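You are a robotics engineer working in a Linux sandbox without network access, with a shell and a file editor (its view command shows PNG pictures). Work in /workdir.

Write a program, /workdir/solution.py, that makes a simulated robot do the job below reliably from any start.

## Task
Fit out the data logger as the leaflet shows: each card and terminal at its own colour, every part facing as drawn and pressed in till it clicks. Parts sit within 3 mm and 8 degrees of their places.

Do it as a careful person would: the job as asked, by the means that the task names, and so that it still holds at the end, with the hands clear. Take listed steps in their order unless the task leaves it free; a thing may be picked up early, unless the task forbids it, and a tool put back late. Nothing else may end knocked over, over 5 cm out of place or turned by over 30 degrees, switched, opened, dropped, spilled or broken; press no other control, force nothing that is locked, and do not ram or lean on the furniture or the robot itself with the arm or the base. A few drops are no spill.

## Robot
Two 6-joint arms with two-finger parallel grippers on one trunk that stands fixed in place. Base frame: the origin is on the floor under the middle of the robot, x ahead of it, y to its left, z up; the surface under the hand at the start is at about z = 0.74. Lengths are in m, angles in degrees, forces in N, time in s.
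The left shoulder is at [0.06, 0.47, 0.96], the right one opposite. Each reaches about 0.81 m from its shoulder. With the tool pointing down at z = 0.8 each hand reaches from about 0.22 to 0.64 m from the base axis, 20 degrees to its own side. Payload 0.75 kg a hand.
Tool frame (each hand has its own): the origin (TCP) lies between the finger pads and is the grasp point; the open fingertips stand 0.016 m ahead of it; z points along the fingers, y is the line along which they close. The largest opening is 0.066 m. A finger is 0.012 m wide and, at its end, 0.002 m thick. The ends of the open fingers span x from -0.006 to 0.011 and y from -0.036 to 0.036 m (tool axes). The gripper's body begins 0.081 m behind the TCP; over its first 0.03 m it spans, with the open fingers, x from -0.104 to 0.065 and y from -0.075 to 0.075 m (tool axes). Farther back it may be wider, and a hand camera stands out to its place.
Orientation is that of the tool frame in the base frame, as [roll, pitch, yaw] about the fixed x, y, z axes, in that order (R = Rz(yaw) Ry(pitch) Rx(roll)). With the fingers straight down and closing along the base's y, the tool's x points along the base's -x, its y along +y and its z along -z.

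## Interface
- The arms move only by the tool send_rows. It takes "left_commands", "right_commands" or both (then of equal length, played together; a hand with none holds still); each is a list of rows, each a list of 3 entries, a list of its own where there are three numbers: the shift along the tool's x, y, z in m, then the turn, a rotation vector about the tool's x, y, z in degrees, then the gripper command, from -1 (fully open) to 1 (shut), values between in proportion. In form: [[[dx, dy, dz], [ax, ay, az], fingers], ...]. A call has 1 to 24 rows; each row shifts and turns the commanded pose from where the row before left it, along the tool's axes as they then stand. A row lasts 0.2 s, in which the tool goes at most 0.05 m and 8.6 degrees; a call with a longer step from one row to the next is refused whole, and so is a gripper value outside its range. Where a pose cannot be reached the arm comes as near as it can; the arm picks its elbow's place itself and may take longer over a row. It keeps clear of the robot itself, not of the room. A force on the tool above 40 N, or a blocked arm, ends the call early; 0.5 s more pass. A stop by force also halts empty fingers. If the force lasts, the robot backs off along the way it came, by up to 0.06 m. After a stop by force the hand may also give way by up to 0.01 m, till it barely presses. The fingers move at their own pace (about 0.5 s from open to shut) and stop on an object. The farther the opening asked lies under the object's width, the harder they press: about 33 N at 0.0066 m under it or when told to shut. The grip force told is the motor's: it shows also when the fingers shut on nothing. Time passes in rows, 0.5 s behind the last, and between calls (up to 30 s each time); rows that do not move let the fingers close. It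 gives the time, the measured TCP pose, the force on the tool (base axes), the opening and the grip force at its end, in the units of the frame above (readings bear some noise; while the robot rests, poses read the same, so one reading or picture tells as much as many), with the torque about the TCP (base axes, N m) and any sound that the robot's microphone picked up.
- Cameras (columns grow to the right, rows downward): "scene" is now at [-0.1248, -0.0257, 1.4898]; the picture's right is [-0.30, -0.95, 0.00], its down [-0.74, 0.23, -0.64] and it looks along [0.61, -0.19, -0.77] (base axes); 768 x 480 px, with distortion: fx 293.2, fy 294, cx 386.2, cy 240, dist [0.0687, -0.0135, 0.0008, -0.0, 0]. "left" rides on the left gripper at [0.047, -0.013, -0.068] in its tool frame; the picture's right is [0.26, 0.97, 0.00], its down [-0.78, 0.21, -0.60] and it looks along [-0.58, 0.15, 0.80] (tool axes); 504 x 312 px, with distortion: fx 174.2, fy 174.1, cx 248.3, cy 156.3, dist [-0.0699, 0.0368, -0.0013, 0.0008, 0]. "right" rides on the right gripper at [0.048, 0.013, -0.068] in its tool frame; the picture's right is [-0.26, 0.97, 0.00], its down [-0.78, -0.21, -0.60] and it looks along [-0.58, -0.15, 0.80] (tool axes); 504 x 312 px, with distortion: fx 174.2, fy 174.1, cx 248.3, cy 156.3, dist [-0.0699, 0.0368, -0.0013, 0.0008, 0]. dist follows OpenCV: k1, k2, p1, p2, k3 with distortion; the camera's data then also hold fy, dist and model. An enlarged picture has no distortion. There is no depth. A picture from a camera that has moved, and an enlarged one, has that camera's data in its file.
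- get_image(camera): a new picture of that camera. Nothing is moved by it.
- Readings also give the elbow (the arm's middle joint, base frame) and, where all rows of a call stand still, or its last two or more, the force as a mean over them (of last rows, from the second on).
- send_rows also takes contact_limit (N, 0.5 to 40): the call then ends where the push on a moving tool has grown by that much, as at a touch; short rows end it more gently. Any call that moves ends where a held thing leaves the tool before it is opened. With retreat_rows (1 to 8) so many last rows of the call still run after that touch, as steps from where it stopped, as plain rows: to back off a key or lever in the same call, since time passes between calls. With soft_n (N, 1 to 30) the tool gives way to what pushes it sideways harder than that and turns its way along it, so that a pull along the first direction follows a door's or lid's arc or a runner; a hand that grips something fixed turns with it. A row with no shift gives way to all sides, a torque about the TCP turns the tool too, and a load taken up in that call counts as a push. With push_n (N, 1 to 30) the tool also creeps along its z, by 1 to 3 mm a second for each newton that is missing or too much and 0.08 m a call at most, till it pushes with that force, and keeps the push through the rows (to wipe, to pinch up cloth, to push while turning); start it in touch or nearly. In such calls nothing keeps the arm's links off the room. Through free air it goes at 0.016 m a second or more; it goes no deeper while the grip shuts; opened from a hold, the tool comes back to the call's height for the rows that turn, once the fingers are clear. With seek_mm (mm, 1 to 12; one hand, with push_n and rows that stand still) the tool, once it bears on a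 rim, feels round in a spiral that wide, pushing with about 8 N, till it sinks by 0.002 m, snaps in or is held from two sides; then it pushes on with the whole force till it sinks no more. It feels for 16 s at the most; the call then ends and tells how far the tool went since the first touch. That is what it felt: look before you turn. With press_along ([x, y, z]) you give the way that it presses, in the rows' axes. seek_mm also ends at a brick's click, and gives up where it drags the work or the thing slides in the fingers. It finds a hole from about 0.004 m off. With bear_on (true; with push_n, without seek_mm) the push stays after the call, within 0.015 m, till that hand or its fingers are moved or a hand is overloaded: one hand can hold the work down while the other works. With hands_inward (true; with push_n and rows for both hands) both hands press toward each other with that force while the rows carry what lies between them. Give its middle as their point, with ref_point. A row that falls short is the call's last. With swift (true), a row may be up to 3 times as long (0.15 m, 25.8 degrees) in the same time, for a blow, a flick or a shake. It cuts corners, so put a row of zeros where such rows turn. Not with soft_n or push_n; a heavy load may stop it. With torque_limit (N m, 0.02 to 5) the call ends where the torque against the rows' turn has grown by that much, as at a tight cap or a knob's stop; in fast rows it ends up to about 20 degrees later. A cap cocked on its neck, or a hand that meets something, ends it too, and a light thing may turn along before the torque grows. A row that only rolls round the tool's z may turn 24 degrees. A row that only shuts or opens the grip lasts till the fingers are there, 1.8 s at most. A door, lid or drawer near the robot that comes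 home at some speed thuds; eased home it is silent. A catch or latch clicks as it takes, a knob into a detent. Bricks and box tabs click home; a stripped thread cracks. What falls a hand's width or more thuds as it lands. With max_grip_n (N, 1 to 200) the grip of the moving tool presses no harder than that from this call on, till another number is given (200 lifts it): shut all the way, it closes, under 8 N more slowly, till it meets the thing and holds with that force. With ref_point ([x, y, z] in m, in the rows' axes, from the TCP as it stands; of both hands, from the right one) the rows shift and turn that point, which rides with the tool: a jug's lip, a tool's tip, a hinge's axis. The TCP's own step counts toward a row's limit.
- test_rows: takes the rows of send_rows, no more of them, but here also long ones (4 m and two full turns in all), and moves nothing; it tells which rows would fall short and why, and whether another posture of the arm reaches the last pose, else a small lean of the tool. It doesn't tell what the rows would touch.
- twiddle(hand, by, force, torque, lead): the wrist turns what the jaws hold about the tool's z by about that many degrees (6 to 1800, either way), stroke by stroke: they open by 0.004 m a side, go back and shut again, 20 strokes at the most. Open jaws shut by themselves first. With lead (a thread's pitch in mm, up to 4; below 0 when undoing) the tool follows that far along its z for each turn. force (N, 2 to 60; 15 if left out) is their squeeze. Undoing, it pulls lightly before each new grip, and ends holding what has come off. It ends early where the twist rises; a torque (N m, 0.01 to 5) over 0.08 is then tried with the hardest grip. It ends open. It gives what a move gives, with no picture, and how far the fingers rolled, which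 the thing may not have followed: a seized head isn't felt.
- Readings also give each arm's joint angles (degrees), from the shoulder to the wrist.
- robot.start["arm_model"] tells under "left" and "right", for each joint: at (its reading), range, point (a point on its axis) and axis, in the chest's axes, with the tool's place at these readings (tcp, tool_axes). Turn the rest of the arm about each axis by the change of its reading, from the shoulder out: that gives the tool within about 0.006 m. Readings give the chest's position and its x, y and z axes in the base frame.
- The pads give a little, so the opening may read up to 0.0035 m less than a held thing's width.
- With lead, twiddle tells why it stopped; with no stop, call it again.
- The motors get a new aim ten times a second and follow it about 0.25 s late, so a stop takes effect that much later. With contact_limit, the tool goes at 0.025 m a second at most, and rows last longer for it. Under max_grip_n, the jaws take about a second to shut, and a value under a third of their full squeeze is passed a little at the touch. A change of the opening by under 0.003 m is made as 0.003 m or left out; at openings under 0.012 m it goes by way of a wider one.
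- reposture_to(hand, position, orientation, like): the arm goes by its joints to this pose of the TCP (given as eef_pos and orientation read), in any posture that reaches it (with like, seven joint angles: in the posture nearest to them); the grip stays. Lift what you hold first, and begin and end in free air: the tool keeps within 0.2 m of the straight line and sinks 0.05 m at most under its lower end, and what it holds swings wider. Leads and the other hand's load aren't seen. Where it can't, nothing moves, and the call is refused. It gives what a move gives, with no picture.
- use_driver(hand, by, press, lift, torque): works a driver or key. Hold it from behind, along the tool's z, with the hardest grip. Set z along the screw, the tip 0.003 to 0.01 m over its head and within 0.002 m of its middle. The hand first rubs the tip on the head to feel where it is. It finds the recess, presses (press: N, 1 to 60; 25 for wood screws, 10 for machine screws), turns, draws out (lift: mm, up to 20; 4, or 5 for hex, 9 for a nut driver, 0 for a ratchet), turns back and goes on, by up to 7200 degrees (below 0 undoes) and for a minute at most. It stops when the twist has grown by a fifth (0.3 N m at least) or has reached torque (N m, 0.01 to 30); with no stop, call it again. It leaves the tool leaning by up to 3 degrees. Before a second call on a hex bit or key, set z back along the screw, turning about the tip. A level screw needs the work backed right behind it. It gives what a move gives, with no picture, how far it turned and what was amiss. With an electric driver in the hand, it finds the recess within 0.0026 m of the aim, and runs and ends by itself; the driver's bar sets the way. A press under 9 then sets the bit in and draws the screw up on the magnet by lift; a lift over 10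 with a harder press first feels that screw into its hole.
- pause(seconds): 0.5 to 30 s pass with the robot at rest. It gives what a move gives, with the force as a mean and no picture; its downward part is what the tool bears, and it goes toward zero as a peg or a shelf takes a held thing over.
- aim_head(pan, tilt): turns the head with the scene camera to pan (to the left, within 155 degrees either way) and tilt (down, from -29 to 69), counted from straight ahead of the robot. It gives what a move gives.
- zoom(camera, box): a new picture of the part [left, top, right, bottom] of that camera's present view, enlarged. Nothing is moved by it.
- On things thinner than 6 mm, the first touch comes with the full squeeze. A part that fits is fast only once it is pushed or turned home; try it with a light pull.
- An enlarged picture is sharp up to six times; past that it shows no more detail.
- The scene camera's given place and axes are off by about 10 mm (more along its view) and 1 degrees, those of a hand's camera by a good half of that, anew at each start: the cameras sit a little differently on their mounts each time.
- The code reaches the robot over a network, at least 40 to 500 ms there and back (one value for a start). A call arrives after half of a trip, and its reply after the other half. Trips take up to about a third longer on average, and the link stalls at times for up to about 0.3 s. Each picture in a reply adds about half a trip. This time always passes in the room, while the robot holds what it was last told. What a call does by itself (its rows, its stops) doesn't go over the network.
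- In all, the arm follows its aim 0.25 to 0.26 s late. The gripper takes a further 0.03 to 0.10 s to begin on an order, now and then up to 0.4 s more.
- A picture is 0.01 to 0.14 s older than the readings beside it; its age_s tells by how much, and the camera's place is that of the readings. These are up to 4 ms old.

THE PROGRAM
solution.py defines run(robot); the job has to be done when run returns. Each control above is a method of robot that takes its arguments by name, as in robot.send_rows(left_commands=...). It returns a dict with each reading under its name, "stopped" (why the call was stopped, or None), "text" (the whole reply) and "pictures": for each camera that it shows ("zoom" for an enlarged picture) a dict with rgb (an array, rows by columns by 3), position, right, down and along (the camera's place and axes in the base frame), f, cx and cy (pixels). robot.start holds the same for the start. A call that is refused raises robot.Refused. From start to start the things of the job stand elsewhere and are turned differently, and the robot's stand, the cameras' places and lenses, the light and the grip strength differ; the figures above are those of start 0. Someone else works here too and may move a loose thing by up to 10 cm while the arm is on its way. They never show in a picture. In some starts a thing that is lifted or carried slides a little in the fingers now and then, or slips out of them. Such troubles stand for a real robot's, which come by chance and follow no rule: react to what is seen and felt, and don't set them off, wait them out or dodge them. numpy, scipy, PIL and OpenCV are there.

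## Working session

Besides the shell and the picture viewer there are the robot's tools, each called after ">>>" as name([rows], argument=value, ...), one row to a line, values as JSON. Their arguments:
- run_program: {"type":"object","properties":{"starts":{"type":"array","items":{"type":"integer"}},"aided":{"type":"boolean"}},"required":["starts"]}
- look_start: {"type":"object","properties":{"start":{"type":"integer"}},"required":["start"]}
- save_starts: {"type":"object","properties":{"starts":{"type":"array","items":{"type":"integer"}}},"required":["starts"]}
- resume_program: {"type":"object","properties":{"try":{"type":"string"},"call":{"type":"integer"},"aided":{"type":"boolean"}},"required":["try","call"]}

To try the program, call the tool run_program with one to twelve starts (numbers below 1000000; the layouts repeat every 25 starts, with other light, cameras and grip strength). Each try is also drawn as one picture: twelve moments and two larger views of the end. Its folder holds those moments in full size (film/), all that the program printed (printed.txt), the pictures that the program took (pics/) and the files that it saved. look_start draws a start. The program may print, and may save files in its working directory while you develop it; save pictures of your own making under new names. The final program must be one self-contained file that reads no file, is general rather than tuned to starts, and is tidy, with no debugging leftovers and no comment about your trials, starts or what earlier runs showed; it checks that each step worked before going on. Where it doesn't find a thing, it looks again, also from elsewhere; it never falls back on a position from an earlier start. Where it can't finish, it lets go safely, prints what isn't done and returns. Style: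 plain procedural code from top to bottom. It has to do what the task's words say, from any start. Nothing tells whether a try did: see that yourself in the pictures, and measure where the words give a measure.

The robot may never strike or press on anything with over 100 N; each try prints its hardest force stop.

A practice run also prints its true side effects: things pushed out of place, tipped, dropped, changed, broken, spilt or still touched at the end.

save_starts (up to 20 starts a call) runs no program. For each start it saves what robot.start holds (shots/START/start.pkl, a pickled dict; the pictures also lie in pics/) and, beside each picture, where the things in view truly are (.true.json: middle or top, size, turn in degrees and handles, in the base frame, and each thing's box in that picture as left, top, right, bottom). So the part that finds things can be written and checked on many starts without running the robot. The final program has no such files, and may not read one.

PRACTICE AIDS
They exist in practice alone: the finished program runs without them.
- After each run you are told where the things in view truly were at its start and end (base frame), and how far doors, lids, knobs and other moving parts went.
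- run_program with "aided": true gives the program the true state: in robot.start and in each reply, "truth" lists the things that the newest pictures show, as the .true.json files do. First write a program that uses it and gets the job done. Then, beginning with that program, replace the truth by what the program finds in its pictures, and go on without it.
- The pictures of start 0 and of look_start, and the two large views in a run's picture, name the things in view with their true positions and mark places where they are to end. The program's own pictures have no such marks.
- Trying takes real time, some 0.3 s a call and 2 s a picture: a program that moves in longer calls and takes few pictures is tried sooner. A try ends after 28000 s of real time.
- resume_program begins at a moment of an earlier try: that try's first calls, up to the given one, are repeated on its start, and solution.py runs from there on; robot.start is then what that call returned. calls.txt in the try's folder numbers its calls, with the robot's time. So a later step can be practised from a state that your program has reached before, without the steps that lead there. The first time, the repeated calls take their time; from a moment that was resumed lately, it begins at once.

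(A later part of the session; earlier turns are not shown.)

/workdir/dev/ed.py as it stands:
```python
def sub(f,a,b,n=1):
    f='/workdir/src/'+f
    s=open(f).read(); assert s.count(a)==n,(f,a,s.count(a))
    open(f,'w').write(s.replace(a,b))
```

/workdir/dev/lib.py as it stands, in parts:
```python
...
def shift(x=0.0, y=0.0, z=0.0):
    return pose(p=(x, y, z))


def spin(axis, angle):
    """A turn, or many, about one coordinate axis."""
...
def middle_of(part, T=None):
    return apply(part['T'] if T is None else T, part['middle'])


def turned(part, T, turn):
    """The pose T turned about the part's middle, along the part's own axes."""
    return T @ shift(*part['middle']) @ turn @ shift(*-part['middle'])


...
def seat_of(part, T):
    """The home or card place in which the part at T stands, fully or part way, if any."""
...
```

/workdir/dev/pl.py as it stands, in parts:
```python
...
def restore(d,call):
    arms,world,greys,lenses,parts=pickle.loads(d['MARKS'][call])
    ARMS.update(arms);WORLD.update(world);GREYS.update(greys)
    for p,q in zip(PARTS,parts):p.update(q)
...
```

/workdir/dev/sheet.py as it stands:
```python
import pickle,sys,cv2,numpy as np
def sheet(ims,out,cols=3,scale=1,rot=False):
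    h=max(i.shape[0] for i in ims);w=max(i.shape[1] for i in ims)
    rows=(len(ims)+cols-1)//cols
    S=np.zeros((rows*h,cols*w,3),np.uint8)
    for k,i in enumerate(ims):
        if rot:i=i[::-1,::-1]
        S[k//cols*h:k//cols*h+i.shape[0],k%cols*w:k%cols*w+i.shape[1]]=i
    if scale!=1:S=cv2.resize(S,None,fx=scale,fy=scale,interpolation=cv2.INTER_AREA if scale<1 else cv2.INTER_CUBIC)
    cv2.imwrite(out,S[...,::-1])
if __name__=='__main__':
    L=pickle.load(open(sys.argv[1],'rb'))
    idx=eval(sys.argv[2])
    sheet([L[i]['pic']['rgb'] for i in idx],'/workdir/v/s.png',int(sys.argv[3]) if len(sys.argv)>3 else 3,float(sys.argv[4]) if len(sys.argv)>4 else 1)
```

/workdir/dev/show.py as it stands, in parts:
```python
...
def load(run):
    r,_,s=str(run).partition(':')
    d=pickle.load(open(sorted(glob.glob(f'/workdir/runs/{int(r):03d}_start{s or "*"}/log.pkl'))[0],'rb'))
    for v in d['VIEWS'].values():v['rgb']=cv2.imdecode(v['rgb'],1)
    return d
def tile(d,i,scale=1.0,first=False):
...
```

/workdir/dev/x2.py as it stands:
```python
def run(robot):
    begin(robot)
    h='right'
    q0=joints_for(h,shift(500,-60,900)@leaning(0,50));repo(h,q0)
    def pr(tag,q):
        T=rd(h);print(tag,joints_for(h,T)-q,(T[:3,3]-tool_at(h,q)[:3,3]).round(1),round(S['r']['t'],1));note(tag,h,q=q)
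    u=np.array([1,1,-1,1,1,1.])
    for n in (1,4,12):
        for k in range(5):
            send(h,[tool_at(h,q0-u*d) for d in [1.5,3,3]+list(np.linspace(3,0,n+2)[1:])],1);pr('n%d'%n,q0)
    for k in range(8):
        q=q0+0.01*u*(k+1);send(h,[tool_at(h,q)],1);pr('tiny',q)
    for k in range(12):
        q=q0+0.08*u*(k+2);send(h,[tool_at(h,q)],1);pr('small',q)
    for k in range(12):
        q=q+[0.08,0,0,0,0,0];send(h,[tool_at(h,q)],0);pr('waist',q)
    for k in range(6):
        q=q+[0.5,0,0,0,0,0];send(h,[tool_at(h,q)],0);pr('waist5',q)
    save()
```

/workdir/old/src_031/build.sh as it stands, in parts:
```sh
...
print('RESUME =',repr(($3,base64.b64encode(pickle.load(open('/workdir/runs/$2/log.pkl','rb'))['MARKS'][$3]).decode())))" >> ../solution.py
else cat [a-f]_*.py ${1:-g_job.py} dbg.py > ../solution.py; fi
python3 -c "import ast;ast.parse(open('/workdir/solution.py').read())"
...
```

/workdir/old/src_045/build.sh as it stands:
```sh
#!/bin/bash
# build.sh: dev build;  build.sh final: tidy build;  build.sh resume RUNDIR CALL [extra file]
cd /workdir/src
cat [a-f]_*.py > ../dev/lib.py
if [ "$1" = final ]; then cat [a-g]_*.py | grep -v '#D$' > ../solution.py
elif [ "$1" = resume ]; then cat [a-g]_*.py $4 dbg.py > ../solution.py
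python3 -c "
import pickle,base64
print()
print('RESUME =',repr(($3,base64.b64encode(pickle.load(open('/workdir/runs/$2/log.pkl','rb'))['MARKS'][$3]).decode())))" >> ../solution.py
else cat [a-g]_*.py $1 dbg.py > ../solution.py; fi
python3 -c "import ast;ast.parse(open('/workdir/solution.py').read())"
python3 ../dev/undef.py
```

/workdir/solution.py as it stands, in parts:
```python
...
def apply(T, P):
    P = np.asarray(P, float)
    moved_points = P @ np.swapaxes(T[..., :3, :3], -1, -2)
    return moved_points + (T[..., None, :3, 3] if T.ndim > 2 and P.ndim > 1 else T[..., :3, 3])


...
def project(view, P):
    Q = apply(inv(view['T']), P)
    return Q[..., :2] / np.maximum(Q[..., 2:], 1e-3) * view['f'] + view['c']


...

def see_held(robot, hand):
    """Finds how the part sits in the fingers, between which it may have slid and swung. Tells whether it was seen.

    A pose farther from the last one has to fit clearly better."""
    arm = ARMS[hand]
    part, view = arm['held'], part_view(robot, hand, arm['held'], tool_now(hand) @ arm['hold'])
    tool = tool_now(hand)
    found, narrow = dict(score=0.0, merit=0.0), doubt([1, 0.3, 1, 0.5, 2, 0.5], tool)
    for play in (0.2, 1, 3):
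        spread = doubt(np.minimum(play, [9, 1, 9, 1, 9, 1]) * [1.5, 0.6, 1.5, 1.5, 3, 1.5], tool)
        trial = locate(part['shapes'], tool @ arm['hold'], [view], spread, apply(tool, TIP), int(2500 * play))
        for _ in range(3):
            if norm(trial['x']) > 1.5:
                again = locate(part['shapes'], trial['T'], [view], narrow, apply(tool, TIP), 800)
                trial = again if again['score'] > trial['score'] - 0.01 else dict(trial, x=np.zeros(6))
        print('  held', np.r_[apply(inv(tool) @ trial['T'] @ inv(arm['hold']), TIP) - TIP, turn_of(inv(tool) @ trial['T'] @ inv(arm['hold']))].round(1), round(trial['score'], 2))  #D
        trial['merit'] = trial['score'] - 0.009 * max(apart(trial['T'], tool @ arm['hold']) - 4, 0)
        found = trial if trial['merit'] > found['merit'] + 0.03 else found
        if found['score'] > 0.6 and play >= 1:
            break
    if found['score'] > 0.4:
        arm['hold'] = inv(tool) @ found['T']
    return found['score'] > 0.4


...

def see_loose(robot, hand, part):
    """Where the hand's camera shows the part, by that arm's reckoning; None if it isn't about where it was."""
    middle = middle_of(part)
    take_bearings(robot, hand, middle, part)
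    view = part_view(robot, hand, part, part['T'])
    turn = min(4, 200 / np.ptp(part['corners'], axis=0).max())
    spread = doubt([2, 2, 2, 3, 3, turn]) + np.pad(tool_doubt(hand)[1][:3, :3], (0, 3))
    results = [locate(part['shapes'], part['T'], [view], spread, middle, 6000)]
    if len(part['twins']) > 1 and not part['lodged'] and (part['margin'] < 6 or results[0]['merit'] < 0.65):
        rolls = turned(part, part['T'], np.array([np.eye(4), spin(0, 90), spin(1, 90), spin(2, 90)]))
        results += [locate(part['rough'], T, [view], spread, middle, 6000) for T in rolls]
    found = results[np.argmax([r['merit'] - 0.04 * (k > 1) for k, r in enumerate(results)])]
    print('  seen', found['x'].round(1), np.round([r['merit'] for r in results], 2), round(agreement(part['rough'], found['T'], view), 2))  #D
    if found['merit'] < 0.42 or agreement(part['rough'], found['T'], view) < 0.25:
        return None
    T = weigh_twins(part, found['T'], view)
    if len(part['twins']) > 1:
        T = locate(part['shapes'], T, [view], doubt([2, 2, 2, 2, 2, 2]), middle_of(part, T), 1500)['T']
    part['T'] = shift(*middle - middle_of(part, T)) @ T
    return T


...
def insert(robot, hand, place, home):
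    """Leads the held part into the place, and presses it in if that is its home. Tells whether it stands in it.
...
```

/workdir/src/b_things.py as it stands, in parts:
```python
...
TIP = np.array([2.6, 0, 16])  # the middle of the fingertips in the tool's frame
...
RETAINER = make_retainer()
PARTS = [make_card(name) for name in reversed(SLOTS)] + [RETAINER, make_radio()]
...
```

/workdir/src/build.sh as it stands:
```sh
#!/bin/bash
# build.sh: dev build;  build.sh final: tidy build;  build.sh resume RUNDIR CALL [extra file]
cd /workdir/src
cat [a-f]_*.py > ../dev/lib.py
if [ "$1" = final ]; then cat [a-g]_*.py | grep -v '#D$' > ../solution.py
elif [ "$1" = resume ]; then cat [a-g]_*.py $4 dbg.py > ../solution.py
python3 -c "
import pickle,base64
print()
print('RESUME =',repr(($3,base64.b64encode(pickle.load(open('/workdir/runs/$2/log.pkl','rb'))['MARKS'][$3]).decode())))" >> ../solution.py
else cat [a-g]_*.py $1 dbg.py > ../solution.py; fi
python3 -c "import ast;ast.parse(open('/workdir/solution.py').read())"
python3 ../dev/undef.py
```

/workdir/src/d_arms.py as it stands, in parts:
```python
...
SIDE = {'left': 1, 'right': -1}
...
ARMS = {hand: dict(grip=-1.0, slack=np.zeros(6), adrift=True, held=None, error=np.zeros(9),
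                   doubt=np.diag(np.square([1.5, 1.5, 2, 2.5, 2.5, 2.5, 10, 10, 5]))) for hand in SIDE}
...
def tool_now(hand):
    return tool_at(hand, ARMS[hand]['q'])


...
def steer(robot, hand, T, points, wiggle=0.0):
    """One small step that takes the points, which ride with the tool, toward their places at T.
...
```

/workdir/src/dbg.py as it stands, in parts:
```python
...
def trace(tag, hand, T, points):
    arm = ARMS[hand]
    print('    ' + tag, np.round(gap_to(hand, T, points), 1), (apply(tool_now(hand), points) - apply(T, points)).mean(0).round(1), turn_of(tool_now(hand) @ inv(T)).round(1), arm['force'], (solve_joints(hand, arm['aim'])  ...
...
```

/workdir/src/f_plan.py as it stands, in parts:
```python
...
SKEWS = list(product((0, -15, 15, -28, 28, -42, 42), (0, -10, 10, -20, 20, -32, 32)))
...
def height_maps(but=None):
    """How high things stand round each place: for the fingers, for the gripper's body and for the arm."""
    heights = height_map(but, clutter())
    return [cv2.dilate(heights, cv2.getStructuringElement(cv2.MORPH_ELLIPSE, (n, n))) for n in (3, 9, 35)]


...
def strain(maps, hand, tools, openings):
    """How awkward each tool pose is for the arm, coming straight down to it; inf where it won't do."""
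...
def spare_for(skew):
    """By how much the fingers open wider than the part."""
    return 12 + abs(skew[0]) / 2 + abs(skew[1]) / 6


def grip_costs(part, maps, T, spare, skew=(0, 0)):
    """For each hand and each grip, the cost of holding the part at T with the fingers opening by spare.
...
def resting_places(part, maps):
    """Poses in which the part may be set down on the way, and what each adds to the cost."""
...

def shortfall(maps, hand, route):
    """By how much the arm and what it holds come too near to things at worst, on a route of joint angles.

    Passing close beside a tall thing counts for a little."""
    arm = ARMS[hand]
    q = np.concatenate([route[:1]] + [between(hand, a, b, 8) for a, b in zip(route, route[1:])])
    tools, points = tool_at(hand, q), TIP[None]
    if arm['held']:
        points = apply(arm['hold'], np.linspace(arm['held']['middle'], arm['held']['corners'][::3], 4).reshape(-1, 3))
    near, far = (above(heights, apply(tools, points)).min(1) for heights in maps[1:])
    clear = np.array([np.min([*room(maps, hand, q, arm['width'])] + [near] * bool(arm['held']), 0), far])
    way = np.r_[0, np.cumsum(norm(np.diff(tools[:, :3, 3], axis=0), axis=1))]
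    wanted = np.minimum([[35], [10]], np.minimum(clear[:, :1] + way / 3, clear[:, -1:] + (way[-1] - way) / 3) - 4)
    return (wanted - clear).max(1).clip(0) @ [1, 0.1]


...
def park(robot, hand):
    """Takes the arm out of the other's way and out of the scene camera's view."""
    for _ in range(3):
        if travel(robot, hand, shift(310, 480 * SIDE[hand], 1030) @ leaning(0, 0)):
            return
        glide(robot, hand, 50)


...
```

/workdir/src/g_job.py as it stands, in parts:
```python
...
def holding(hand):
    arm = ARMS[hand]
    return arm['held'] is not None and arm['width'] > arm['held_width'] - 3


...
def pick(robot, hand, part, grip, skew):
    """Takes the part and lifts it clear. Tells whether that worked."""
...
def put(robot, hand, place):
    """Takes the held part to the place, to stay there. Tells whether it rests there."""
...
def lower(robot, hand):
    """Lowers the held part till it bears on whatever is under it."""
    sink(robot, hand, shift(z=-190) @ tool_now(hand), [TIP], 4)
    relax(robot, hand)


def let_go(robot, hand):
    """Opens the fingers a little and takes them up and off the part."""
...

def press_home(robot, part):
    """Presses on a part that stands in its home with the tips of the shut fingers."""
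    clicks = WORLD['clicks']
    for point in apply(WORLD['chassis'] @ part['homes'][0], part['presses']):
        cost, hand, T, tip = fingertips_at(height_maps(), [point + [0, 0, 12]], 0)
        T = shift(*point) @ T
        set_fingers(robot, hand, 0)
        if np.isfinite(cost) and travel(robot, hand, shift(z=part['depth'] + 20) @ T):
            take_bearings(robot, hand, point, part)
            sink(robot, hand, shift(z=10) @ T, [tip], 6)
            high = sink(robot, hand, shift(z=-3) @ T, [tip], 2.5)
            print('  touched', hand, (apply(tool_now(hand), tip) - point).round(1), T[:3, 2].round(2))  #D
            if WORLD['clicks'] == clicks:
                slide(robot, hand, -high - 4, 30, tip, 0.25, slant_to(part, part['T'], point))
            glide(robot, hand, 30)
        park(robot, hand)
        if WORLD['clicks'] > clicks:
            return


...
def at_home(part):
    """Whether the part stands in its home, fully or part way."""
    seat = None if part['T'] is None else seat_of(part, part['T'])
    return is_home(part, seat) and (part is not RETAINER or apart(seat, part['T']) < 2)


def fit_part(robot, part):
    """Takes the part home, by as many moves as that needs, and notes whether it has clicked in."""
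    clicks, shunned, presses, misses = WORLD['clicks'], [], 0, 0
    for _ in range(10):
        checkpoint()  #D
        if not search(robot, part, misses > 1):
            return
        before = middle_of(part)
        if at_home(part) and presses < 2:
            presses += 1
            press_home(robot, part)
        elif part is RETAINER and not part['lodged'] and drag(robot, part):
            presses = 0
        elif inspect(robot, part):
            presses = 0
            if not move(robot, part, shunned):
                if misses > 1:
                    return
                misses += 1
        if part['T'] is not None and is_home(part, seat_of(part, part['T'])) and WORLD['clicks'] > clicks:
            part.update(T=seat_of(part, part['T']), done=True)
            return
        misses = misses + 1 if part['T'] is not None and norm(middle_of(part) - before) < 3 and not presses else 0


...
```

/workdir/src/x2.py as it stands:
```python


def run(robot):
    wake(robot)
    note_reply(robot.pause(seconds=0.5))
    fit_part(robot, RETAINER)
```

```bash
cd /workdir; cat dev/br.sh; sed -n '/== card retainer/,$p' runs/050_start62/printed.txt | grep -vE "^    (sink|feel|slide|swing)|scores|travel|hidden|\]  held|bearings|chassis alone" | cut -c1-150 | head -150
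```

```text
#!/bin/bash
cut -c1-150 /workdir/runs/$1/printed.txt | grep -vE '^ *(\[[0-9]+\])? +(sink|feel|slide)|travel|bearings|  held|glid|misfit|chassis alone|scores|twins|^ *\.?$|tips'
== card retainer
-- call 398 cpu 81
  found card retainer 0.77 [ 648.8 -234.8  753.3] [   0.   -0. -155.] False inf
  drag? cost 3.5
  plan card retainer 17.5 3.5 (0, 10) [320.   0. 740.]
    right tips [0. 0. 5.] closing [-1.  0.  0.] along [ 0.05 -0.09 -0.99] [ 0.    0.1  -0.99] x up -0.11
 [178]  seen [ 1.3 -6.5 -2.2  0.1  0.1 -0.9] [0.79] 0.78
  at grip [ 0.4 -0.   0.5] [-0.3  0.5 -0.1]
  gripped 13.1 of 14
  glid 30 [-0.3 -0.4 28.8] [-0.1  0.1 -0. ] 40.0
  misfit [ 1.  29.3] [-0.1 -0.   0.3]
  down [ 1.2 -1.6] [-1.7 -3.8  6.9]
  glid 35 [ 1.2  2.6 38.3] [ 0.7 -0.3  0.2] 74.0
-- call 439 cpu 84
  found card retainer 0.76 [320.1   4.  745.6] [ 0. -0.  1.] False inf
  drag? cost 0.0
  plan card retainer 8.7 2.2 (0, 0) home
    left tips [ 0. 40.  5.] closing [-1.  0.  0.] along [ 0.01 -0.74 -0.67] [-0.   -0.74 -0.67] x up 0.74
 [187]  seen [10.5 -2.2 -1.1 -0.9  0.4  0.9] [0.82] 0.82
  at grip [ 0.1 -0.4  0.1] [ 0.2 -0.1 -0.4]
  gripped 13.1 of 14
  glid 30 [ 2.4 -1.2 31.5] [-0.2 -0.4  0.1] 115.0
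  jump stop left [35. 45. 76. 77. 51. 74.] [ -4.    3.2 -11.7  -4.9   6.9   5.2] [ 4.7 -4.6 -4.4] stopped (left hand): the held thing left the tool; t
  glid 35 [-0.2  0.2 38.1] [-0.1 -0.3  0.1] 32.0
-- call 472 cpu 87
  found card retainer 0.78 [401.2 -13.9 750.2] [  1.  -8. -28.] False inf
  drag? cost 0.0
  plan card retainer 11.0 2.3 (0, 0) home
    left tips [ 0. 40.  5.] closing [ 1.  0. -0.] along [-0.25 -0.66 -0.7 ] [-0.   -0.74 -0.67] x up -0.7
 [206]  seen [-1.1  4.1  0.6 -0.2 -1.8  0.1] [0.72] 0.68
  at grip [ 0.5 -0.2 -1.1] [ 0.6  1.1 -1.2]
  gripped 13.0 of 14
  stop left [-0.6 -0.3 -0.2] [-0.  -2.9 -0.1 -0.4  0.9  0.8] stopped in row 7 (left hand): the held thing left the tool; the commanded pose is now the
  glid 30 [ 2.4 -0.6 25.5] [-0.2 -0.6  0.2] 77.0
  glid 35 [ 1.   0.2 35.5] [ 0.  -0.3 -0. ] 77.0
-- call 512 cpu 121
  found card retainer 0.78 [401.8 -13.3 751.1] [  0.  -8. -29.] False inf
  drag? cost 0.0
  plan card retainer 10.8 4.5 (0, 0) home
    left tips [ 0. 40.  5.] closing [ 1.  0. -0.] along [-0.27 -0.67 -0.69] [-0.   -0.74 -0.67] x up -0.71
 [223]  seen [-0.3  2.2 -1.2  1.5 -0.8  0.6] [0.72] 0.7
  at grip [-0.3  0.4 -0.3] [ 0.4  0.7 -0.9]
  gripped 13.0 of 14
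  glid 30 [ 2.2 -0.2 31.1] [ 0.  -0.6  0.2] 76.0
  misfit [ 2.7 31.9] [-0.2  0.7 -0.6]
  misfit [ 0.7 15. ] [ 0.3  0.6 -0.3]
  misfit [0.4 4.1] [ 0.3  0.  -0.1]
  sunk to [0.3 0.5] [ 2.9 -1.4  0.6]
  slid -2.5 of -8.5 effort 23.8 [-6.3  1.3 24.7] [ 0.4 -0.2]
  glid 35 [-0.1  1.  33.6] [ 0.2 -0.1  0. ] 42.0
-- call 575 cpu 158
  found card retainer 0.8 [597.6  28.5 835.3] [ 0. -0.  0.] True inf
  touched left [ 1.8 -0.5  0.9] [ 0.56 -0.32 -0.77]
  slid -1.0 of -7.9 effort 31.7 [ 0.4  0.  30.1] [0.4 0.3]
  glid 30 [-0.9  1.  28.2] [0.2 0.1 0. ] 57.0
  touched right [0.1 1.  1.2] [ 0.56  0.32 -0.77]
  slid -1.1 of -8.2 effort 31.6 [ 0.3 -1.4 31.8] [0.6 0.8]
  glid 30 [ 0.3 -0.5 28.4] [-0.1 -0.  -0.1] 54.0
  touched left [ 0.6 -1.4 -0.8] [ 0.35 -0.35 -0.87]
  slid -1.1 of -6.2 effort 31.6 [ 5.1 -3.5 33.5] [ 0.6 -0.2]
  glid 30 [ 0.1  2.  28.7] [ 0.3 -0.   0.3] 54.0
-- call 681 cpu 161
  found card retainer 0.83 [598.1  28.5 835.4] [ 0. -1.  0.] True inf
  touched left [ 1.7 -1.3  1.5] [ 0.56 -0.32 -0.77]
  slid -1.2 of -8.5 effort 31.5 [ 4.9 -4.  32.3] [ 0.3 -0.4]
  glid 30 [-0.8  1.4 27.4] [0.3 0.3 0.1] 54.0
  touched right [0.1 1.7 1.5] [ 0.56  0.32 -0.77]
  slid -1.0 of -8.5 effort 31.7 [ 3.8  3.4 30.1] [0.4 0.1]
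  glid 30 [-1.  -0.4 29.5] [-0.2  0.2  0.1] 56.0
  touched left [ 0.9 -0.7 -1.2] [ 0.35 -0.35 -0.87]
  slid -0.9 of -5.8 effort 31.8 [ 5.4 -2.4 35.1] [ 0.7 -0.4]
  glid 30 [ 0.   0.7 28.7] [-0.   0.2  0.2] 52.0
-- call 776 cpu 164
  found card retainer 0.82 [598.1  28.5 835.3] [ 0. -1.  0.] True inf
  plan card retainer 8.3 3.5 (0, 0) home
    right tips [  0. -54.   5.] closing [1. 0. 0.] along [ 0.    0.81 -0.58] [ 0.    0.81 -0.59] x up 0.81
 [250]  seen [-1.5 -0.   2.  -1.2  1.1 -0.5] [0.82] 0.78
  at grip [-0.6  0.3  0.3] [-0.1 -0.  -0. ]
  gripped 13.3 of 14
  slid 12.4 of 10.2 effort 0 [ 9.8  3.8 -4.1] [1.2 1. ]
  glid 15 [ 0.9  0.2 17.8] [ 0.2 -0.4  0. ] 38.0
  misfit [ 0.7 33.1] [-0.3 -0.4  0.4]
  misfit [ 1.3 14.1] [ 0.   0.7 -0. ]
  misfit [1.1 2.8] [ 0.  -0.2 -0.1]
  sunk to [1.2 2.7] [ 1.5 -0.9  6.3]
  slid -1.2 of -10.7 effort 22.5 [-0.3  0.  22.2] [0.7 0.3]
  glid 35 [ 0.6 -0.6 33.2] [-0.2 -0.2  0. ] 39.0
-- call 835 cpu 169
  found card retainer 0.81 [596.9  28.9 836.3] [-0. -1.  0.] True inf
  touched left [0.6 0.6 0.7] [ 0.56 -0.32 -0.77]
  slid -1.0 of -7.7 effort 31.7 [ 0.  -0.3 32.2] [ 0.6 -0.5]
  glid 30 [-0.3  1.4 29.9] [0.3 0.2 0.2] 53.0
  touched right [1.7 0.2 1.8] [ 0.56  0.32 -0.77]
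  slid -1.0 of -8.8 effort 31.8 [ 3.2  3.2 32.2] [0.3 0.7]
  glid 30 [-0.8 -0.6 29.3] [-0.2  0.3  0.1] 55.0
  touched left [ 1.  -0.  -1.1] [ 0.35 -0.35 -0.87]
  slid -0.9 of -5.9 effort 31.9 [ 2.2 -2.  30.6] [ 0.4 -0.1]
  glid 30 [-1.1  0.9 28.4] [0.  0.2 0.2] 52.0
-- call 930 cpu 172
  found card retainer 0.81 [596.9  28.9 836.1] [-0. -1. -0.] True inf
  touched left [ 0.9 -0.5  0.7] [ 0.56 -0.32 -0.77]
  slid -1.0 of -7.7 effort 31.8 [ 0.6 -2.  33.6] [ 0.4 -0.1]
  glid 30 [-1.2  0.4 28.3] [ 0.2  0.3 -0.1] 53.0
  touched right [0.9 0.4 1.6] [ 0.56  0.32 -0.77]
  slid -1.0 of -8.6 effort 31.7 [ 3.3  3.  34.2] [0.5 0.4]
  glid 30 [-1.4 -1.2 28.8] [-0.2  0.3  0. ] 57.0
  touched left [ 1.  -0.9 -1.7] [ 0.35 -0.35 -0.87]
  slid -0.7 of -5.3 effort 32.0 [ 5.2 -2.9 32.5] [ 0.7 -0.3]
  glid 30 [-0.4  0.9 28.3] [0.3 0.2 0.3] 52.0
-- call 1025 cpu 175
  found card retainer 0.8 [597.3  28.7 836. ] [-0. -1. -0.] True inf
  plan card retainer 9.4 3.7 (0, 0) home
    left tips [ 0. 40.  5.] closing [-1.  0.  0.] along [ 0.01 -0.87 -0.5 ] [-0.   -0.87 -0.5 ] x up 0.87
 [278]  seen [-1.2  1.2 -0.7  0.1  1.1 -0.2] [0.84] 0.78
  at grip [-0.  -0.   0.4] [ 0.   0.2 -0.1]
  gripped 13.0 of 14
  slid 10.8 of 10.2 effort 0 [ 5.7 -2.8 -3. ] [ 1.1 -0.9]
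  glid 15 [ 1.   0.7 13.8] [ 0.3 -0.1  0.2] 50.0
  misfit [ 2.7 34.6] [ 0.  -0.1 -0.1]
  misfit [ 1.6 13.1] [ 0.4  0.6 -0. ]
  misfit [1.6 7.7] [-0.  -0.1 -0.6]
  slid 2.1 of 2.5 effort 0.3 [11.6 -3.6 -4.6] [0.1 0.2]
  glid 10 [1.1 0.7 8.9] [ 0.3 -0.2  0.3] 52.0
  misfit [ 1.5 16.4] [ 0.6 -0.7 -0.4]
  misfit [2.2 7.6] [-0.  -0.3 -0.3]
  slid 1.8 of 2.6 effort 0.7 [ 9.8 -3.2 -4.3] [0.1 0.6]
  glid 10 [0.4 0.1 9.2] [ 0.4 -0.3 -0.2] 50.0
  misfit [ 2.2 17.4] [-0.9 -1.1 -0.4]
  misfit [0.6 3.6] [ 0.2 -0.3 -0.1]
  sunk to [0.5 2.8] [-9.1  5.2  4.7]
  slid -2.8 of -10.8 effort 23.4 [-2.1  0.7 24.4] [1.1 0. ]
  glid 35 [ 0.5  1.  34.8] [ 0.5 -0.1 -0.2] 49.0
== card retainer
-- call 1139 cpu 183
  found card retainer 0.8 [597.8  28.1 835.5] [ 1. -0.  0.] True inf
  touched left [ 0.9 -0.5  1.3] [ 0.56 -0.32 -0.77]
  slid -0.9 of -8.3 effort 31.9 [ 4.7 -4.4 31.1] [ 0.3 -0.4]
  glid 30 [-0.4  0.7 27.7] [0.2 0.3 0.1] 53.0
  touched right [0.5 0.8 1.7] [ 0.56  0.32 -0.77]
  slid -1.1 of -8.7 effort 31.6 [ 4.1  5.1 32.6] [0.5 0.8]
  glid 30 [-1.1  0.2 29.6] [-0.1  0.3  0.2] 56.0
  touched left [ 0.3  0.1 -1.2] [ 0.35 -0.35 -0.87]
  slid -1.0 of -5.8 effort 31.7 [ 6.2 -4.7 32.5] [ 1.  -0.4]
  glid 30 [-0.2  1.7 28.4] [ 0.3 -0.   0.2] 52.0
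-- call 1233 cpu 186
  found card retainer 0.82 [598.2  28.5 835.4] [ 1. -1.  1.] True inf
  touched left [ 1.1 -1.2  0.7] [ 0.56 -0.32 -0.77]
  slid -1.1 of -7.7 effort 31.6 [ 4.4 -5.5 31.9] [ 0.3 -0.3]
  glid 30 [ 0.5  1.4 29.5] [0.3 0.2 0.4] 53.0
  touched right [0.6 0.9 1.7] [ 0.56  0.32 -0.77]
```

```bash
cd /workdir; grep -nE "retainer|drag|tow|seen|at grip|gripped|width|^==|-- call|heard|stop" runs/050_start145/printed.txt | grep -v scores | cut -c1-150 | head -130
```

```text
21:  found card retainer 0.61 [ 642.1 -155.   752.4] [-174.  -16.   34.] False inf
33:== memory card
34:-- call 34 cpu 65
42: [119]  seen [-0.7  0.2  2.2  0.6  0.1 -0.1] [0.67] 0.7
55:  at grip [ 0.3  0.7 -0.1] [0.6 0.9 0.6]
56:  gripped 12.9 of 14
118:  heard snap
123:== input card
124:-- call 117 cpu 70
132: [140]  seen [ 0.4  0.3  0.3 -0.3 -0.2  0.1] [0.65] 0.64
144:  at grip [-0.2  0.1 -0.1] [0.8 0.8 0.3]
145:  gripped 12.9 of 14
211:  heard snap
216:== processor card
217:-- call 201 cpu 76
225: [161]  seen [ 0.1  0.6  0.8 -0.4  0.   0.2] [0.64] 0.67
235:  at grip [-0.6  0.2  0.5] [0.2 1.3 0.2]
236:  gripped 12.9 of 14
302:  heard snap
307:== power card
308:-- call 284 cpu 81
316: [180]  seen [-0.4  0.   0.7  0.2 -0.3  0.3] [0.61] 0.65
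326:  at grip [ 0.1 -0.1 -1.1] [0.7 0.7 0.6]
327:  gripped 12.9 of 14
394:  heard snap
399:== card retainer
400:-- call 366 cpu 86
402:  found card retainer 0.65 [ 644.1 -155.   752.4] [-174.  -14.   34.] False inf
403:  drag? cost inf
404:  drag 4.5 [ 623. -106.  762.] [49.  8.  0.] [ 0.61  0.61 -0.5 ]
406: [198]  seen [-1.5 -3.4  1.8 -0.2  0.4  0.6] [0.72] 0.68
420:    tow 20.0 [17.7  7.1 -1.1] [-7.3 -3.6  4.2]
421:    tow 30.0 [28.6  6.8 -1.4] [-3.5 -2.7  4.3]
422:    tow 40.0 [38.6  9.5 -2.2] [-5.6 -2.9  4.6]
423:    tow 50.0 [48.  10.  -2.6] [-5.9 -2.7  5.4]
426:-- call 395 cpu 89
429:  found card retainer 0.45 [489.9 199.3 756.4] [  1. -10.   0.] False inf
430:  drag? cost 0.0
431:  plan card retainer 10.4 0.0 (0, 0) [330.  60. 740.]
436: [235]  seen [ 3.3  0.7 -0.4 -0.1  0.  -1.1] [0.49] 0.31
449:  at grip [-0.3  0.4 -0.9] [ 0.2  0.3 -0.2]
450:  width 0.0
453:-- call 427 cpu 124
456:  found card retainer 0.41 [489.8 199.7 756.8] [  1. -10.   0.] False inf
457:  drag? cost 0.0
458:  plan card retainer 10.5 0.0 (0, 0) [330.  60. 740.]
463: [268]  seen [ 0.5 -0.8 -0.7 -0.3  0.8 -0.6] [0.38] 0.24
465:-- call 443 cpu 161
486:  found card retainer 0.52 [759.6 206.7 760. ] [ 76.  50. -74.] False inf
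488:  drag? cost inf
489:  plan card retainer inf inf (0, 0) home
490:== card retainer
491:-- call 527 cpu 286
522:Not done: card retainer, radio module, two way terminal, three way terminal, four way terminal
524:cpu 421 pictures 234 calls 639 not done ['card retainer', 'radio module', 'two way terminal', 'three way terminal', 'four way terminal']
```

```bash
cd /workdir; grep -nE "heard|^==|retainer" runs/050_start62/printed.txt | grep -v scores | cut -c1-120 | head -30; cat dev/show.py; ls runs/050_start62 runs/050_start62/film
```

```text
21:  found card retainer 0.77 [ 648.1 -234.4  753.7] [   0.   -1. -155.] False inf
33:== memory card
130:  heard snap
135:== input card
227:  heard snap
232:== processor card
324:  heard snap
329:== power card
422:  heard snap
427:== card retainer
430:  found card retainer 0.77 [ 648.8 -234.8  753.3] [   0.   -0. -155.] False inf
432:  plan card retainer 17.5 3.5 (0, 10) [320.   0. 740.]
471:  found card retainer 0.76 [320.1   4.  745.6] [ 0. -0.  1.] False inf
473:  plan card retainer 8.7 2.2 (0, 0) home
502:  found card retainer 0.78 [401.2 -13.9 750.2] [  1.  -8. -28.] False inf
504:  plan card retainer 11.0 2.3 (0, 0) home
541:  found card retainer 0.78 [401.8 -13.3 751.1] [  0.  -8. -29.] False inf
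543:  plan card retainer 10.8 4.5 (0, 0) home
608:  found card retainer 0.8 [597.6  28.5 835.3] [ 0. -0.  0.] True inf
711:  found card retainer 0.83 [598.1  28.5 835.4] [ 0. -1.  0.] True inf
803:  found card retainer 0.82 [598.1  28.5 835.3] [ 0. -1.  0.] True inf
804:  plan card retainer 8.3 3.5 (0, 0) home
868:  found card retainer 0.81 [596.9  28.9 836.3] [-0. -1.  0.] True inf
959:  found card retainer 0.81 [596.9  28.9 836.1] [-0. -1. -0.] True inf
1051:  found card retainer 0.8 [597.3  28.7 836. ] [-0. -1. -0.] True inf
1052:  plan card retainer 9.4 3.7 (0, 0) home
1180:== card retainer
1183:  found card retainer 0.8 [597.8  28.1 835.5] [ 1. -0.  0.] True inf
1273:  found card retainer 0.82 [598.2  28.5 835.4] [ 1. -1.  1.] True inf
1362:  found card retainer 0.81 [597.8  29.  835.5] [ 1. -1.  1.] True inf
import pickle,sys,glob,cv2,numpy as np
from sheet import sheet
def load(run):
    r,_,s=str(run).partition(':')
    d=pickle.load(open(sorted(glob.glob(f'/workdir/runs/{int(r):03d}_start{s or "*"}/log.pkl'))[0],'rb'))
    for v in d['VIEWS'].values():v['rgb']=cv2.imdecode(v['rgb'],1)
    return d
def tile(d,i,scale=1.0,first=False):
    l=d['LOG'][i];out=[]
    for v in l['views']:
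        im=d['VIEWS'][v['id']]['rgb'];s=scale*504/im.shape[1]*1.3
        im=cv2.resize(im,None,fx=s,fy=s,interpolation=cv2.INTER_CUBIC)
        for key,col in(('uv0',(0,255,255)),('uv',(255,0,255)))[0 if first else 1:]:
            for u,w in (v[key]+.5)*s-.5:cv2.circle(im,(int(u*16),int(w*16)),10,col,-1,cv2.LINE_AA,4)
        cv2.putText(im,f"{i} {l['by']} {l['r']['score']:.2f}",(4,16),0,.5,(255,255,0),1,cv2.LINE_AA);out.append(im)
    return out
if __name__=='__main__':
    d=load(sys.argv[1]);idx=eval(sys.argv[2]);cols=int(sys.argv[3]) if len(sys.argv)>3 else 3
    sheet(sum((tile(d,i,float(sys.argv[4]) if len(sys.argv)>4 else 1,len(sys.argv)>5) for i in idx),[]),'/workdir/v/s.png',cols)
runs/050_start62:
calls.txt
film
film.png
log.pkl
pics
printed.txt
solution.py

runs/050_start62/film:
00_0s.png
01_95s.png
02_149s.png
03_284s.png
04_539s.png
05_858s.png
06_1059s.png
07_1448s.png
08_1979s.png
09_2560s.png
10_2840s.png
11_3303s.png
```

```bash
cd /workdir/dev; python3 - <<'E'
from show import *
d=load('50:62')
ims=[]
for i in (178,187,206,223,250,278):
    v=d['VIEWS'][d['LOG'][i]['views'][0]['id']]
    print(i,v['rgb'].shape,v['camera'],v['call'])
    im=v['rgb'].copy();cv2.putText(im,str(i),(4,16),0,.5,(255,255,0),1,cv2.LINE_AA);ims.append(im)
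sheet(ims,'/workdir/v/s.png',2)
E
```

```text
178 (313, 504, 3) right 405
187 (313, 504, 3) left 446
206 (313, 504, 3) left 481
223 (313, 504, 3) left 521
250 (313, 504, 3) right 783
278 (313, 504, 3) left 1032
```

View /workdir/v/s.png

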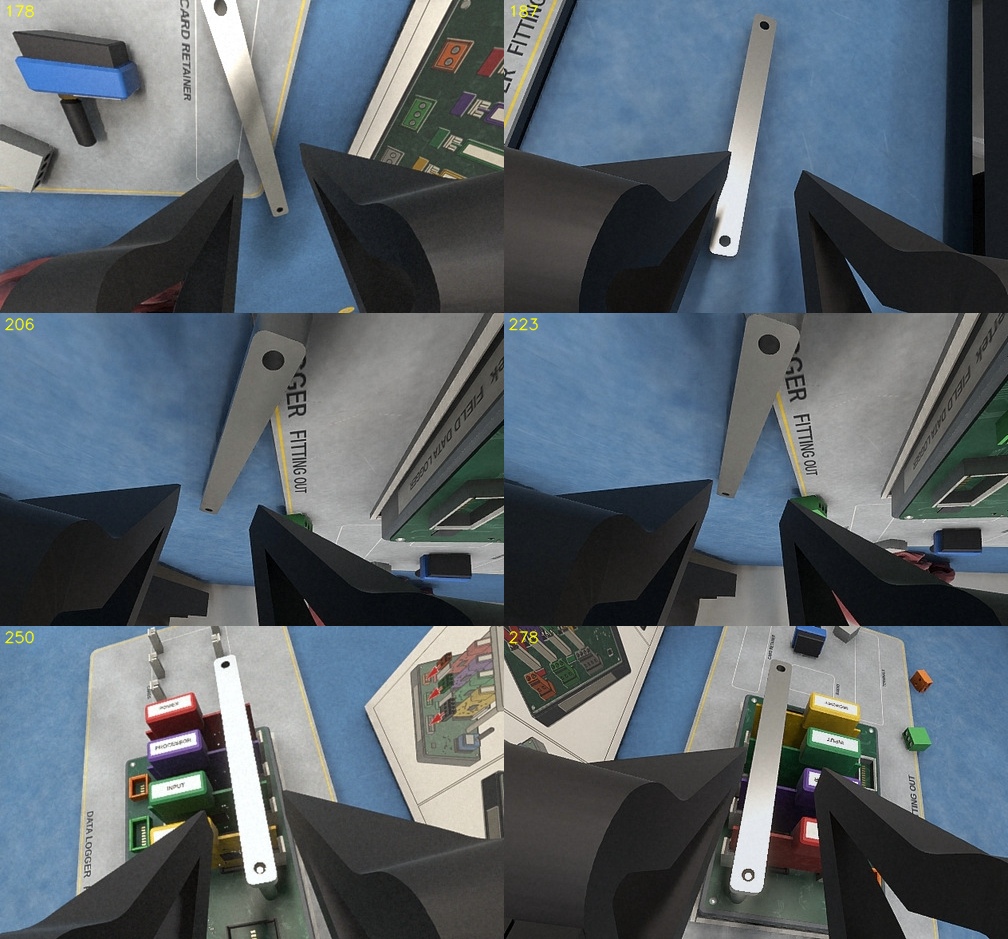

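```bash
cd /workdir/dev; python3 - <<'E'
from show import *
import sys; sys.path.insert(0,'/workdir')
from solution import *
d=load('50:62')
ims=[]
# rectify the top face
for i,l in enumerate(d['LOG']):
    if l['part']=='card retainer' and l['by'] in('see_loose','see_held') and i<280 and l['r']['score']>0.7:
        v=d['VIEWS'][l['views'][0]['id']];T=l['r']['T']
        view=dict(T=l['views'][0]['T'],f=v['f'],c=np.array([v['cx'],v['cy']]))
        top=10 if T[2,2]>0 else 0
        y,x=np.meshgrid(np.arange(-80,80,.16),np.arange(-11,11,.16))
        uv=project(view,apply(T,np.stack([x,y,0*x+top],-1).reshape(-1,3))).reshape(*x.shape,2).astype(np.float32)
        im=cv2.remap(v['rgb'],uv,None,cv2.INTER_CUBIC)
        if l['by']=='see_loose' or i in (180,189,226):
            cv2.putText(im,str(i),(4,16),0,.5,(255,255,0),1,cv2.LINE_AA);ims.append(im)
sheet(ims,'/workdir/v/s.png',1)
E
```

```text
(no output)
```

View /workdir/v/s.png

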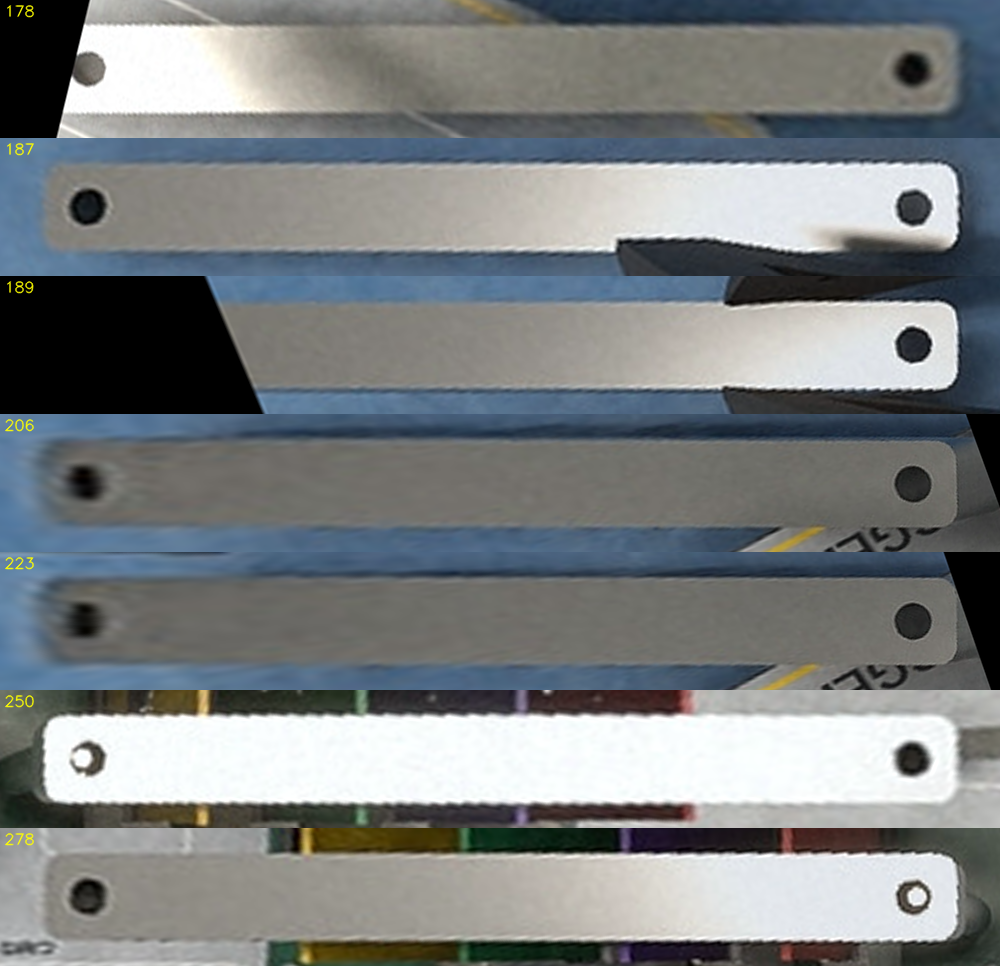

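```bash
cd /workdir; cp -r src old/src_050; cd src; PYTHONPATH=../dev python3 - <<'E'
from ed import sub
sub('f_plan.py', '''def shortfall(maps, hand, route):''', '''def plan_turn(bar):
    """How to turn the bar over: the hand, a grip near one end, and the bar's poses from standing on its other end
    down to lying on its other face. None if there is no room for that."""
    maps, best = height_maps(bar), (np.inf, None)
    start = grip_costs(bar, maps, bar['T'], spare_for(SKEWS[0]))
    up, along = np.sign(bar['T'][2, 2]), apply(bar['grips'], TIP)[:, 1]
    for (flat, _), end in product(resting_places(bar, maps), (-1, 1)):
        foot = shift(0, -73 * end, 5 + 5 * up)
        poses = turned(bar, flat, spin(1, 90 + 90 * up)) @ foot @ spin(0, -up * end * np.arange(72, -1, -6)) @ inv(foot)
        path = apply(poses, (0, 54 * end, 5))
        tools = shift(*path[-1] - path[0]) @ poses[0] @ bar['grips']
        costs = start + grip_costs(bar, maps, poses[0], 12) + np.tile(np.where(abs(along - 54 * end) < 1, 0, np.inf), 2)
        costs += np.concatenate([strain(maps, hand, tools, 26) for hand in SIDE])
        side, grip = divmod(costs.argmin(), len(along))
        best = min(best, (costs.min(), (list(SIDE)[side], grip, poses)), key=first_of)
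    if best[1]: print('  turn', round(best[0], 1), best[1][0], (bar['T'] @ bar['grips'][best[1][1]])[:3, 2], (best[1][2][0] @ bar['grips'][best[1][1]])[:3, 2], middle_of(bar, best[1][2][0]), middle_of(bar, best[1][2][-1]), best[1][2][-1][:3, 2])  #D
    return best[1]


def shortfall(maps, hand, route):''')
sub('g_job.py', '''def press_home(robot, part):''', '''def turn_over(robot, bar):
    """Stands the bar on one end and lays it down on its other face, while it swings in the fingers."""
    step = plan_turn(bar)
    if step is None:
        return
    hand, grip, poses = step
    arm = ARMS[hand]
    if pick(robot, hand, bar, grip, SKEWS[0]):
        if put(robot, hand, poses[0]):
            path, start = apply(poses @ bar['grips'][grip], TIP), tool_now(hand)
            for point in path[1:]:
                steer(robot, hand, shift(*point - path[0]) @ start, [TIP])
                trace('arc', hand, shift(*point - path[0]) @ start, [TIP])  #D
            arm['hold'] = inv(tool_now(hand)) @ poses[-1]
        if holding(hand):
            lower(robot, hand)
    if arm['held']:
        let_go(robot, hand)
    park(robot, hand)


def press_home(robot, part):''')
E
./build.sh; cd ../dev; cat > tn.py <<'E'
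from pl import *
d=load('050:62');restore(d,681);R=PARTS[4]
t=time.time();s=plan_turn(R);print(time.time()-t)
R['T']=turned(R,R['T'],spin(0,180));s=plan_turn(R)
for P in s[2][::4]: print(apply(P,[(0,-73,5),(0,73,5)]).round().ravel(), apply(P,R['corners'])[:,2].min().round(1))
E
python3 tn.py
```

```text
unused globals ['make_card', 'make_terminal', 'turn_over']
  turn 7.1 left [ 0.   -0.86 -0.5 ] [ 0.   -0.74 -0.67] [330.     4.8  810.97] [330.  60. 745.] [ 0.  0. -1.]
2.0298264026641846
  turn 7.1 left [ 0.   -0.86 -0.5 ] [-0.   -0.74 -0.67] [330.     4.8  810.97] [330.  60. 745.] [0. 0. 1.]
[330.  27. 880. 330. -18. 742.] 740.0
[330.  81. 852. 330. -17. 743.] 740.0
[330. 118. 804. 330. -15. 745.] 740.0
[330. 133. 745. 330. -13. 745.] 740.0
```

```bash
cd /workdir/src; PYTHONPATH=../dev python3 - <<'E'
from ed import sub
sub('g_job.py', '''        if at_home(part) and presses < 2:
''', '''        if presses and upside_down(part):
            presses = 0
            turn_over(robot, part)
        elif at_home(part) and presses < 2:
''')
sub('g_job.py', '''def fit_part(robot, part):''', '''def upside_down(part):
    """Whether the part, which has not clicked, is the retainer and lies right down on its posts.

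    Its two faces look alike, but it clicks only one way up."""
    return part is RETAINER and at_home(part) and (middle_of(part) - middle_of(part, seat_of(part, part['T'])))[2] < 2.5


def fit_part(robot, part):''')
E
./build.sh resume 050_start62 681 x2.py
```

```text
unused globals ['make_card', 'make_terminal']
```

>>> resume_program(try="050_start62", call=681)

```text
start 62: the program ran to its end; ended at 1332 s after 210 calls; force stops 0; side effects: none; picture: runs/051_start62/film.png
truly, at the start (base frame, m): power card middle [0.543, 0.187, 0.785], turned -90.0 degrees; processor card middle [0.543, 0.267, 0.785], turned -90.0 degrees; input card middle [0.543, 0.147, 0.785], turned -90.0 degrees; memory card middle [0.543, 0.227, 0.785], turned -90.0 degrees; card retainer middle [0.64, -0.238, 0.753], turned 116.0 degrees; radio module middle [0.556, -0.224, 0.76], turned 97.0 degrees; two way terminal middle [0.409, -0.213, 0.751], turned -137.0 degrees; three way terminal middle [0.42, -0.108, 0.754], turned 105.0 degrees; four way terminal middle [0.505, -0.266, 0.754], turned 59.0 degrees; red work t-shirt middle [0.527, -0.462, 0.784], its own corners (two of the hem, then the upper outer ends) [[0.433, -0.47, 0.743], [0.537, -0.444, 0.742], [0.446, -0.587, 0.752], [0.459, -0.403, 0.741]], the middle of its top edge [0.636, -0.494, 0.744], 12% lying open; logger chassis middle [0.543, 0.005, 0.793], turned -90.0 degrees; logger assembly jig middle [0.535, 0.005, 0.755], turned -90.0 degrees
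truly, at the end (base frame, m): power card middle [0.564, 0.066, 0.807], turned -90.0 degrees; processor card middle [0.564, 0.038, 0.807], turned -90.0 degrees; input card middle [0.564, 0.01, 0.807], turned -90.0 degrees; memory card middle [0.564, -0.018, 0.807], turned -90.0 degrees; card retainer middle [0.588, 0.024, 0.836], turned -90.0 degrees; radio module middle [0.556, -0.224, 0.76], turned 97.0 degrees; two way terminal middle [0.406, -0.213, 0.75], turned -147.0 degrees; three way terminal middle [0.42, -0.108, 0.754], turned 105.0 degrees; four way terminal middle [0.505, -0.266, 0.754], turned 59.0 degrees; red work t-shirt middle [0.527, -0.462, 0.784], its own corners (two of the hem, then the upper outer ends) [[0.433, -0.47, 0.743], [0.537, -0.444, 0.742], [0.446, -0.587, 0.752], [0.459, -0.403, 0.741]], the middle of its top edge [0.636, -0.494, 0.744], 12% lying open
                                                                                                                                                                                                                                                                                                                                                                                                                                                                                                                                                                                                                                                                                                                                                                                                                                                                                                                                                                                                                                                                                                                                                                                                                                                                                                                                                                                                                                                                                                                                                        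                                                                                                                                                                                                                                                                                                                                                                                                                                                                                                                                                                                                                                                                                                                                                                                                                                                                                                                    .
cpu 13 pictures 23 calls 891 not done ['radio module', 'two way terminal', 'three way terminal', 'four way terminal']
```

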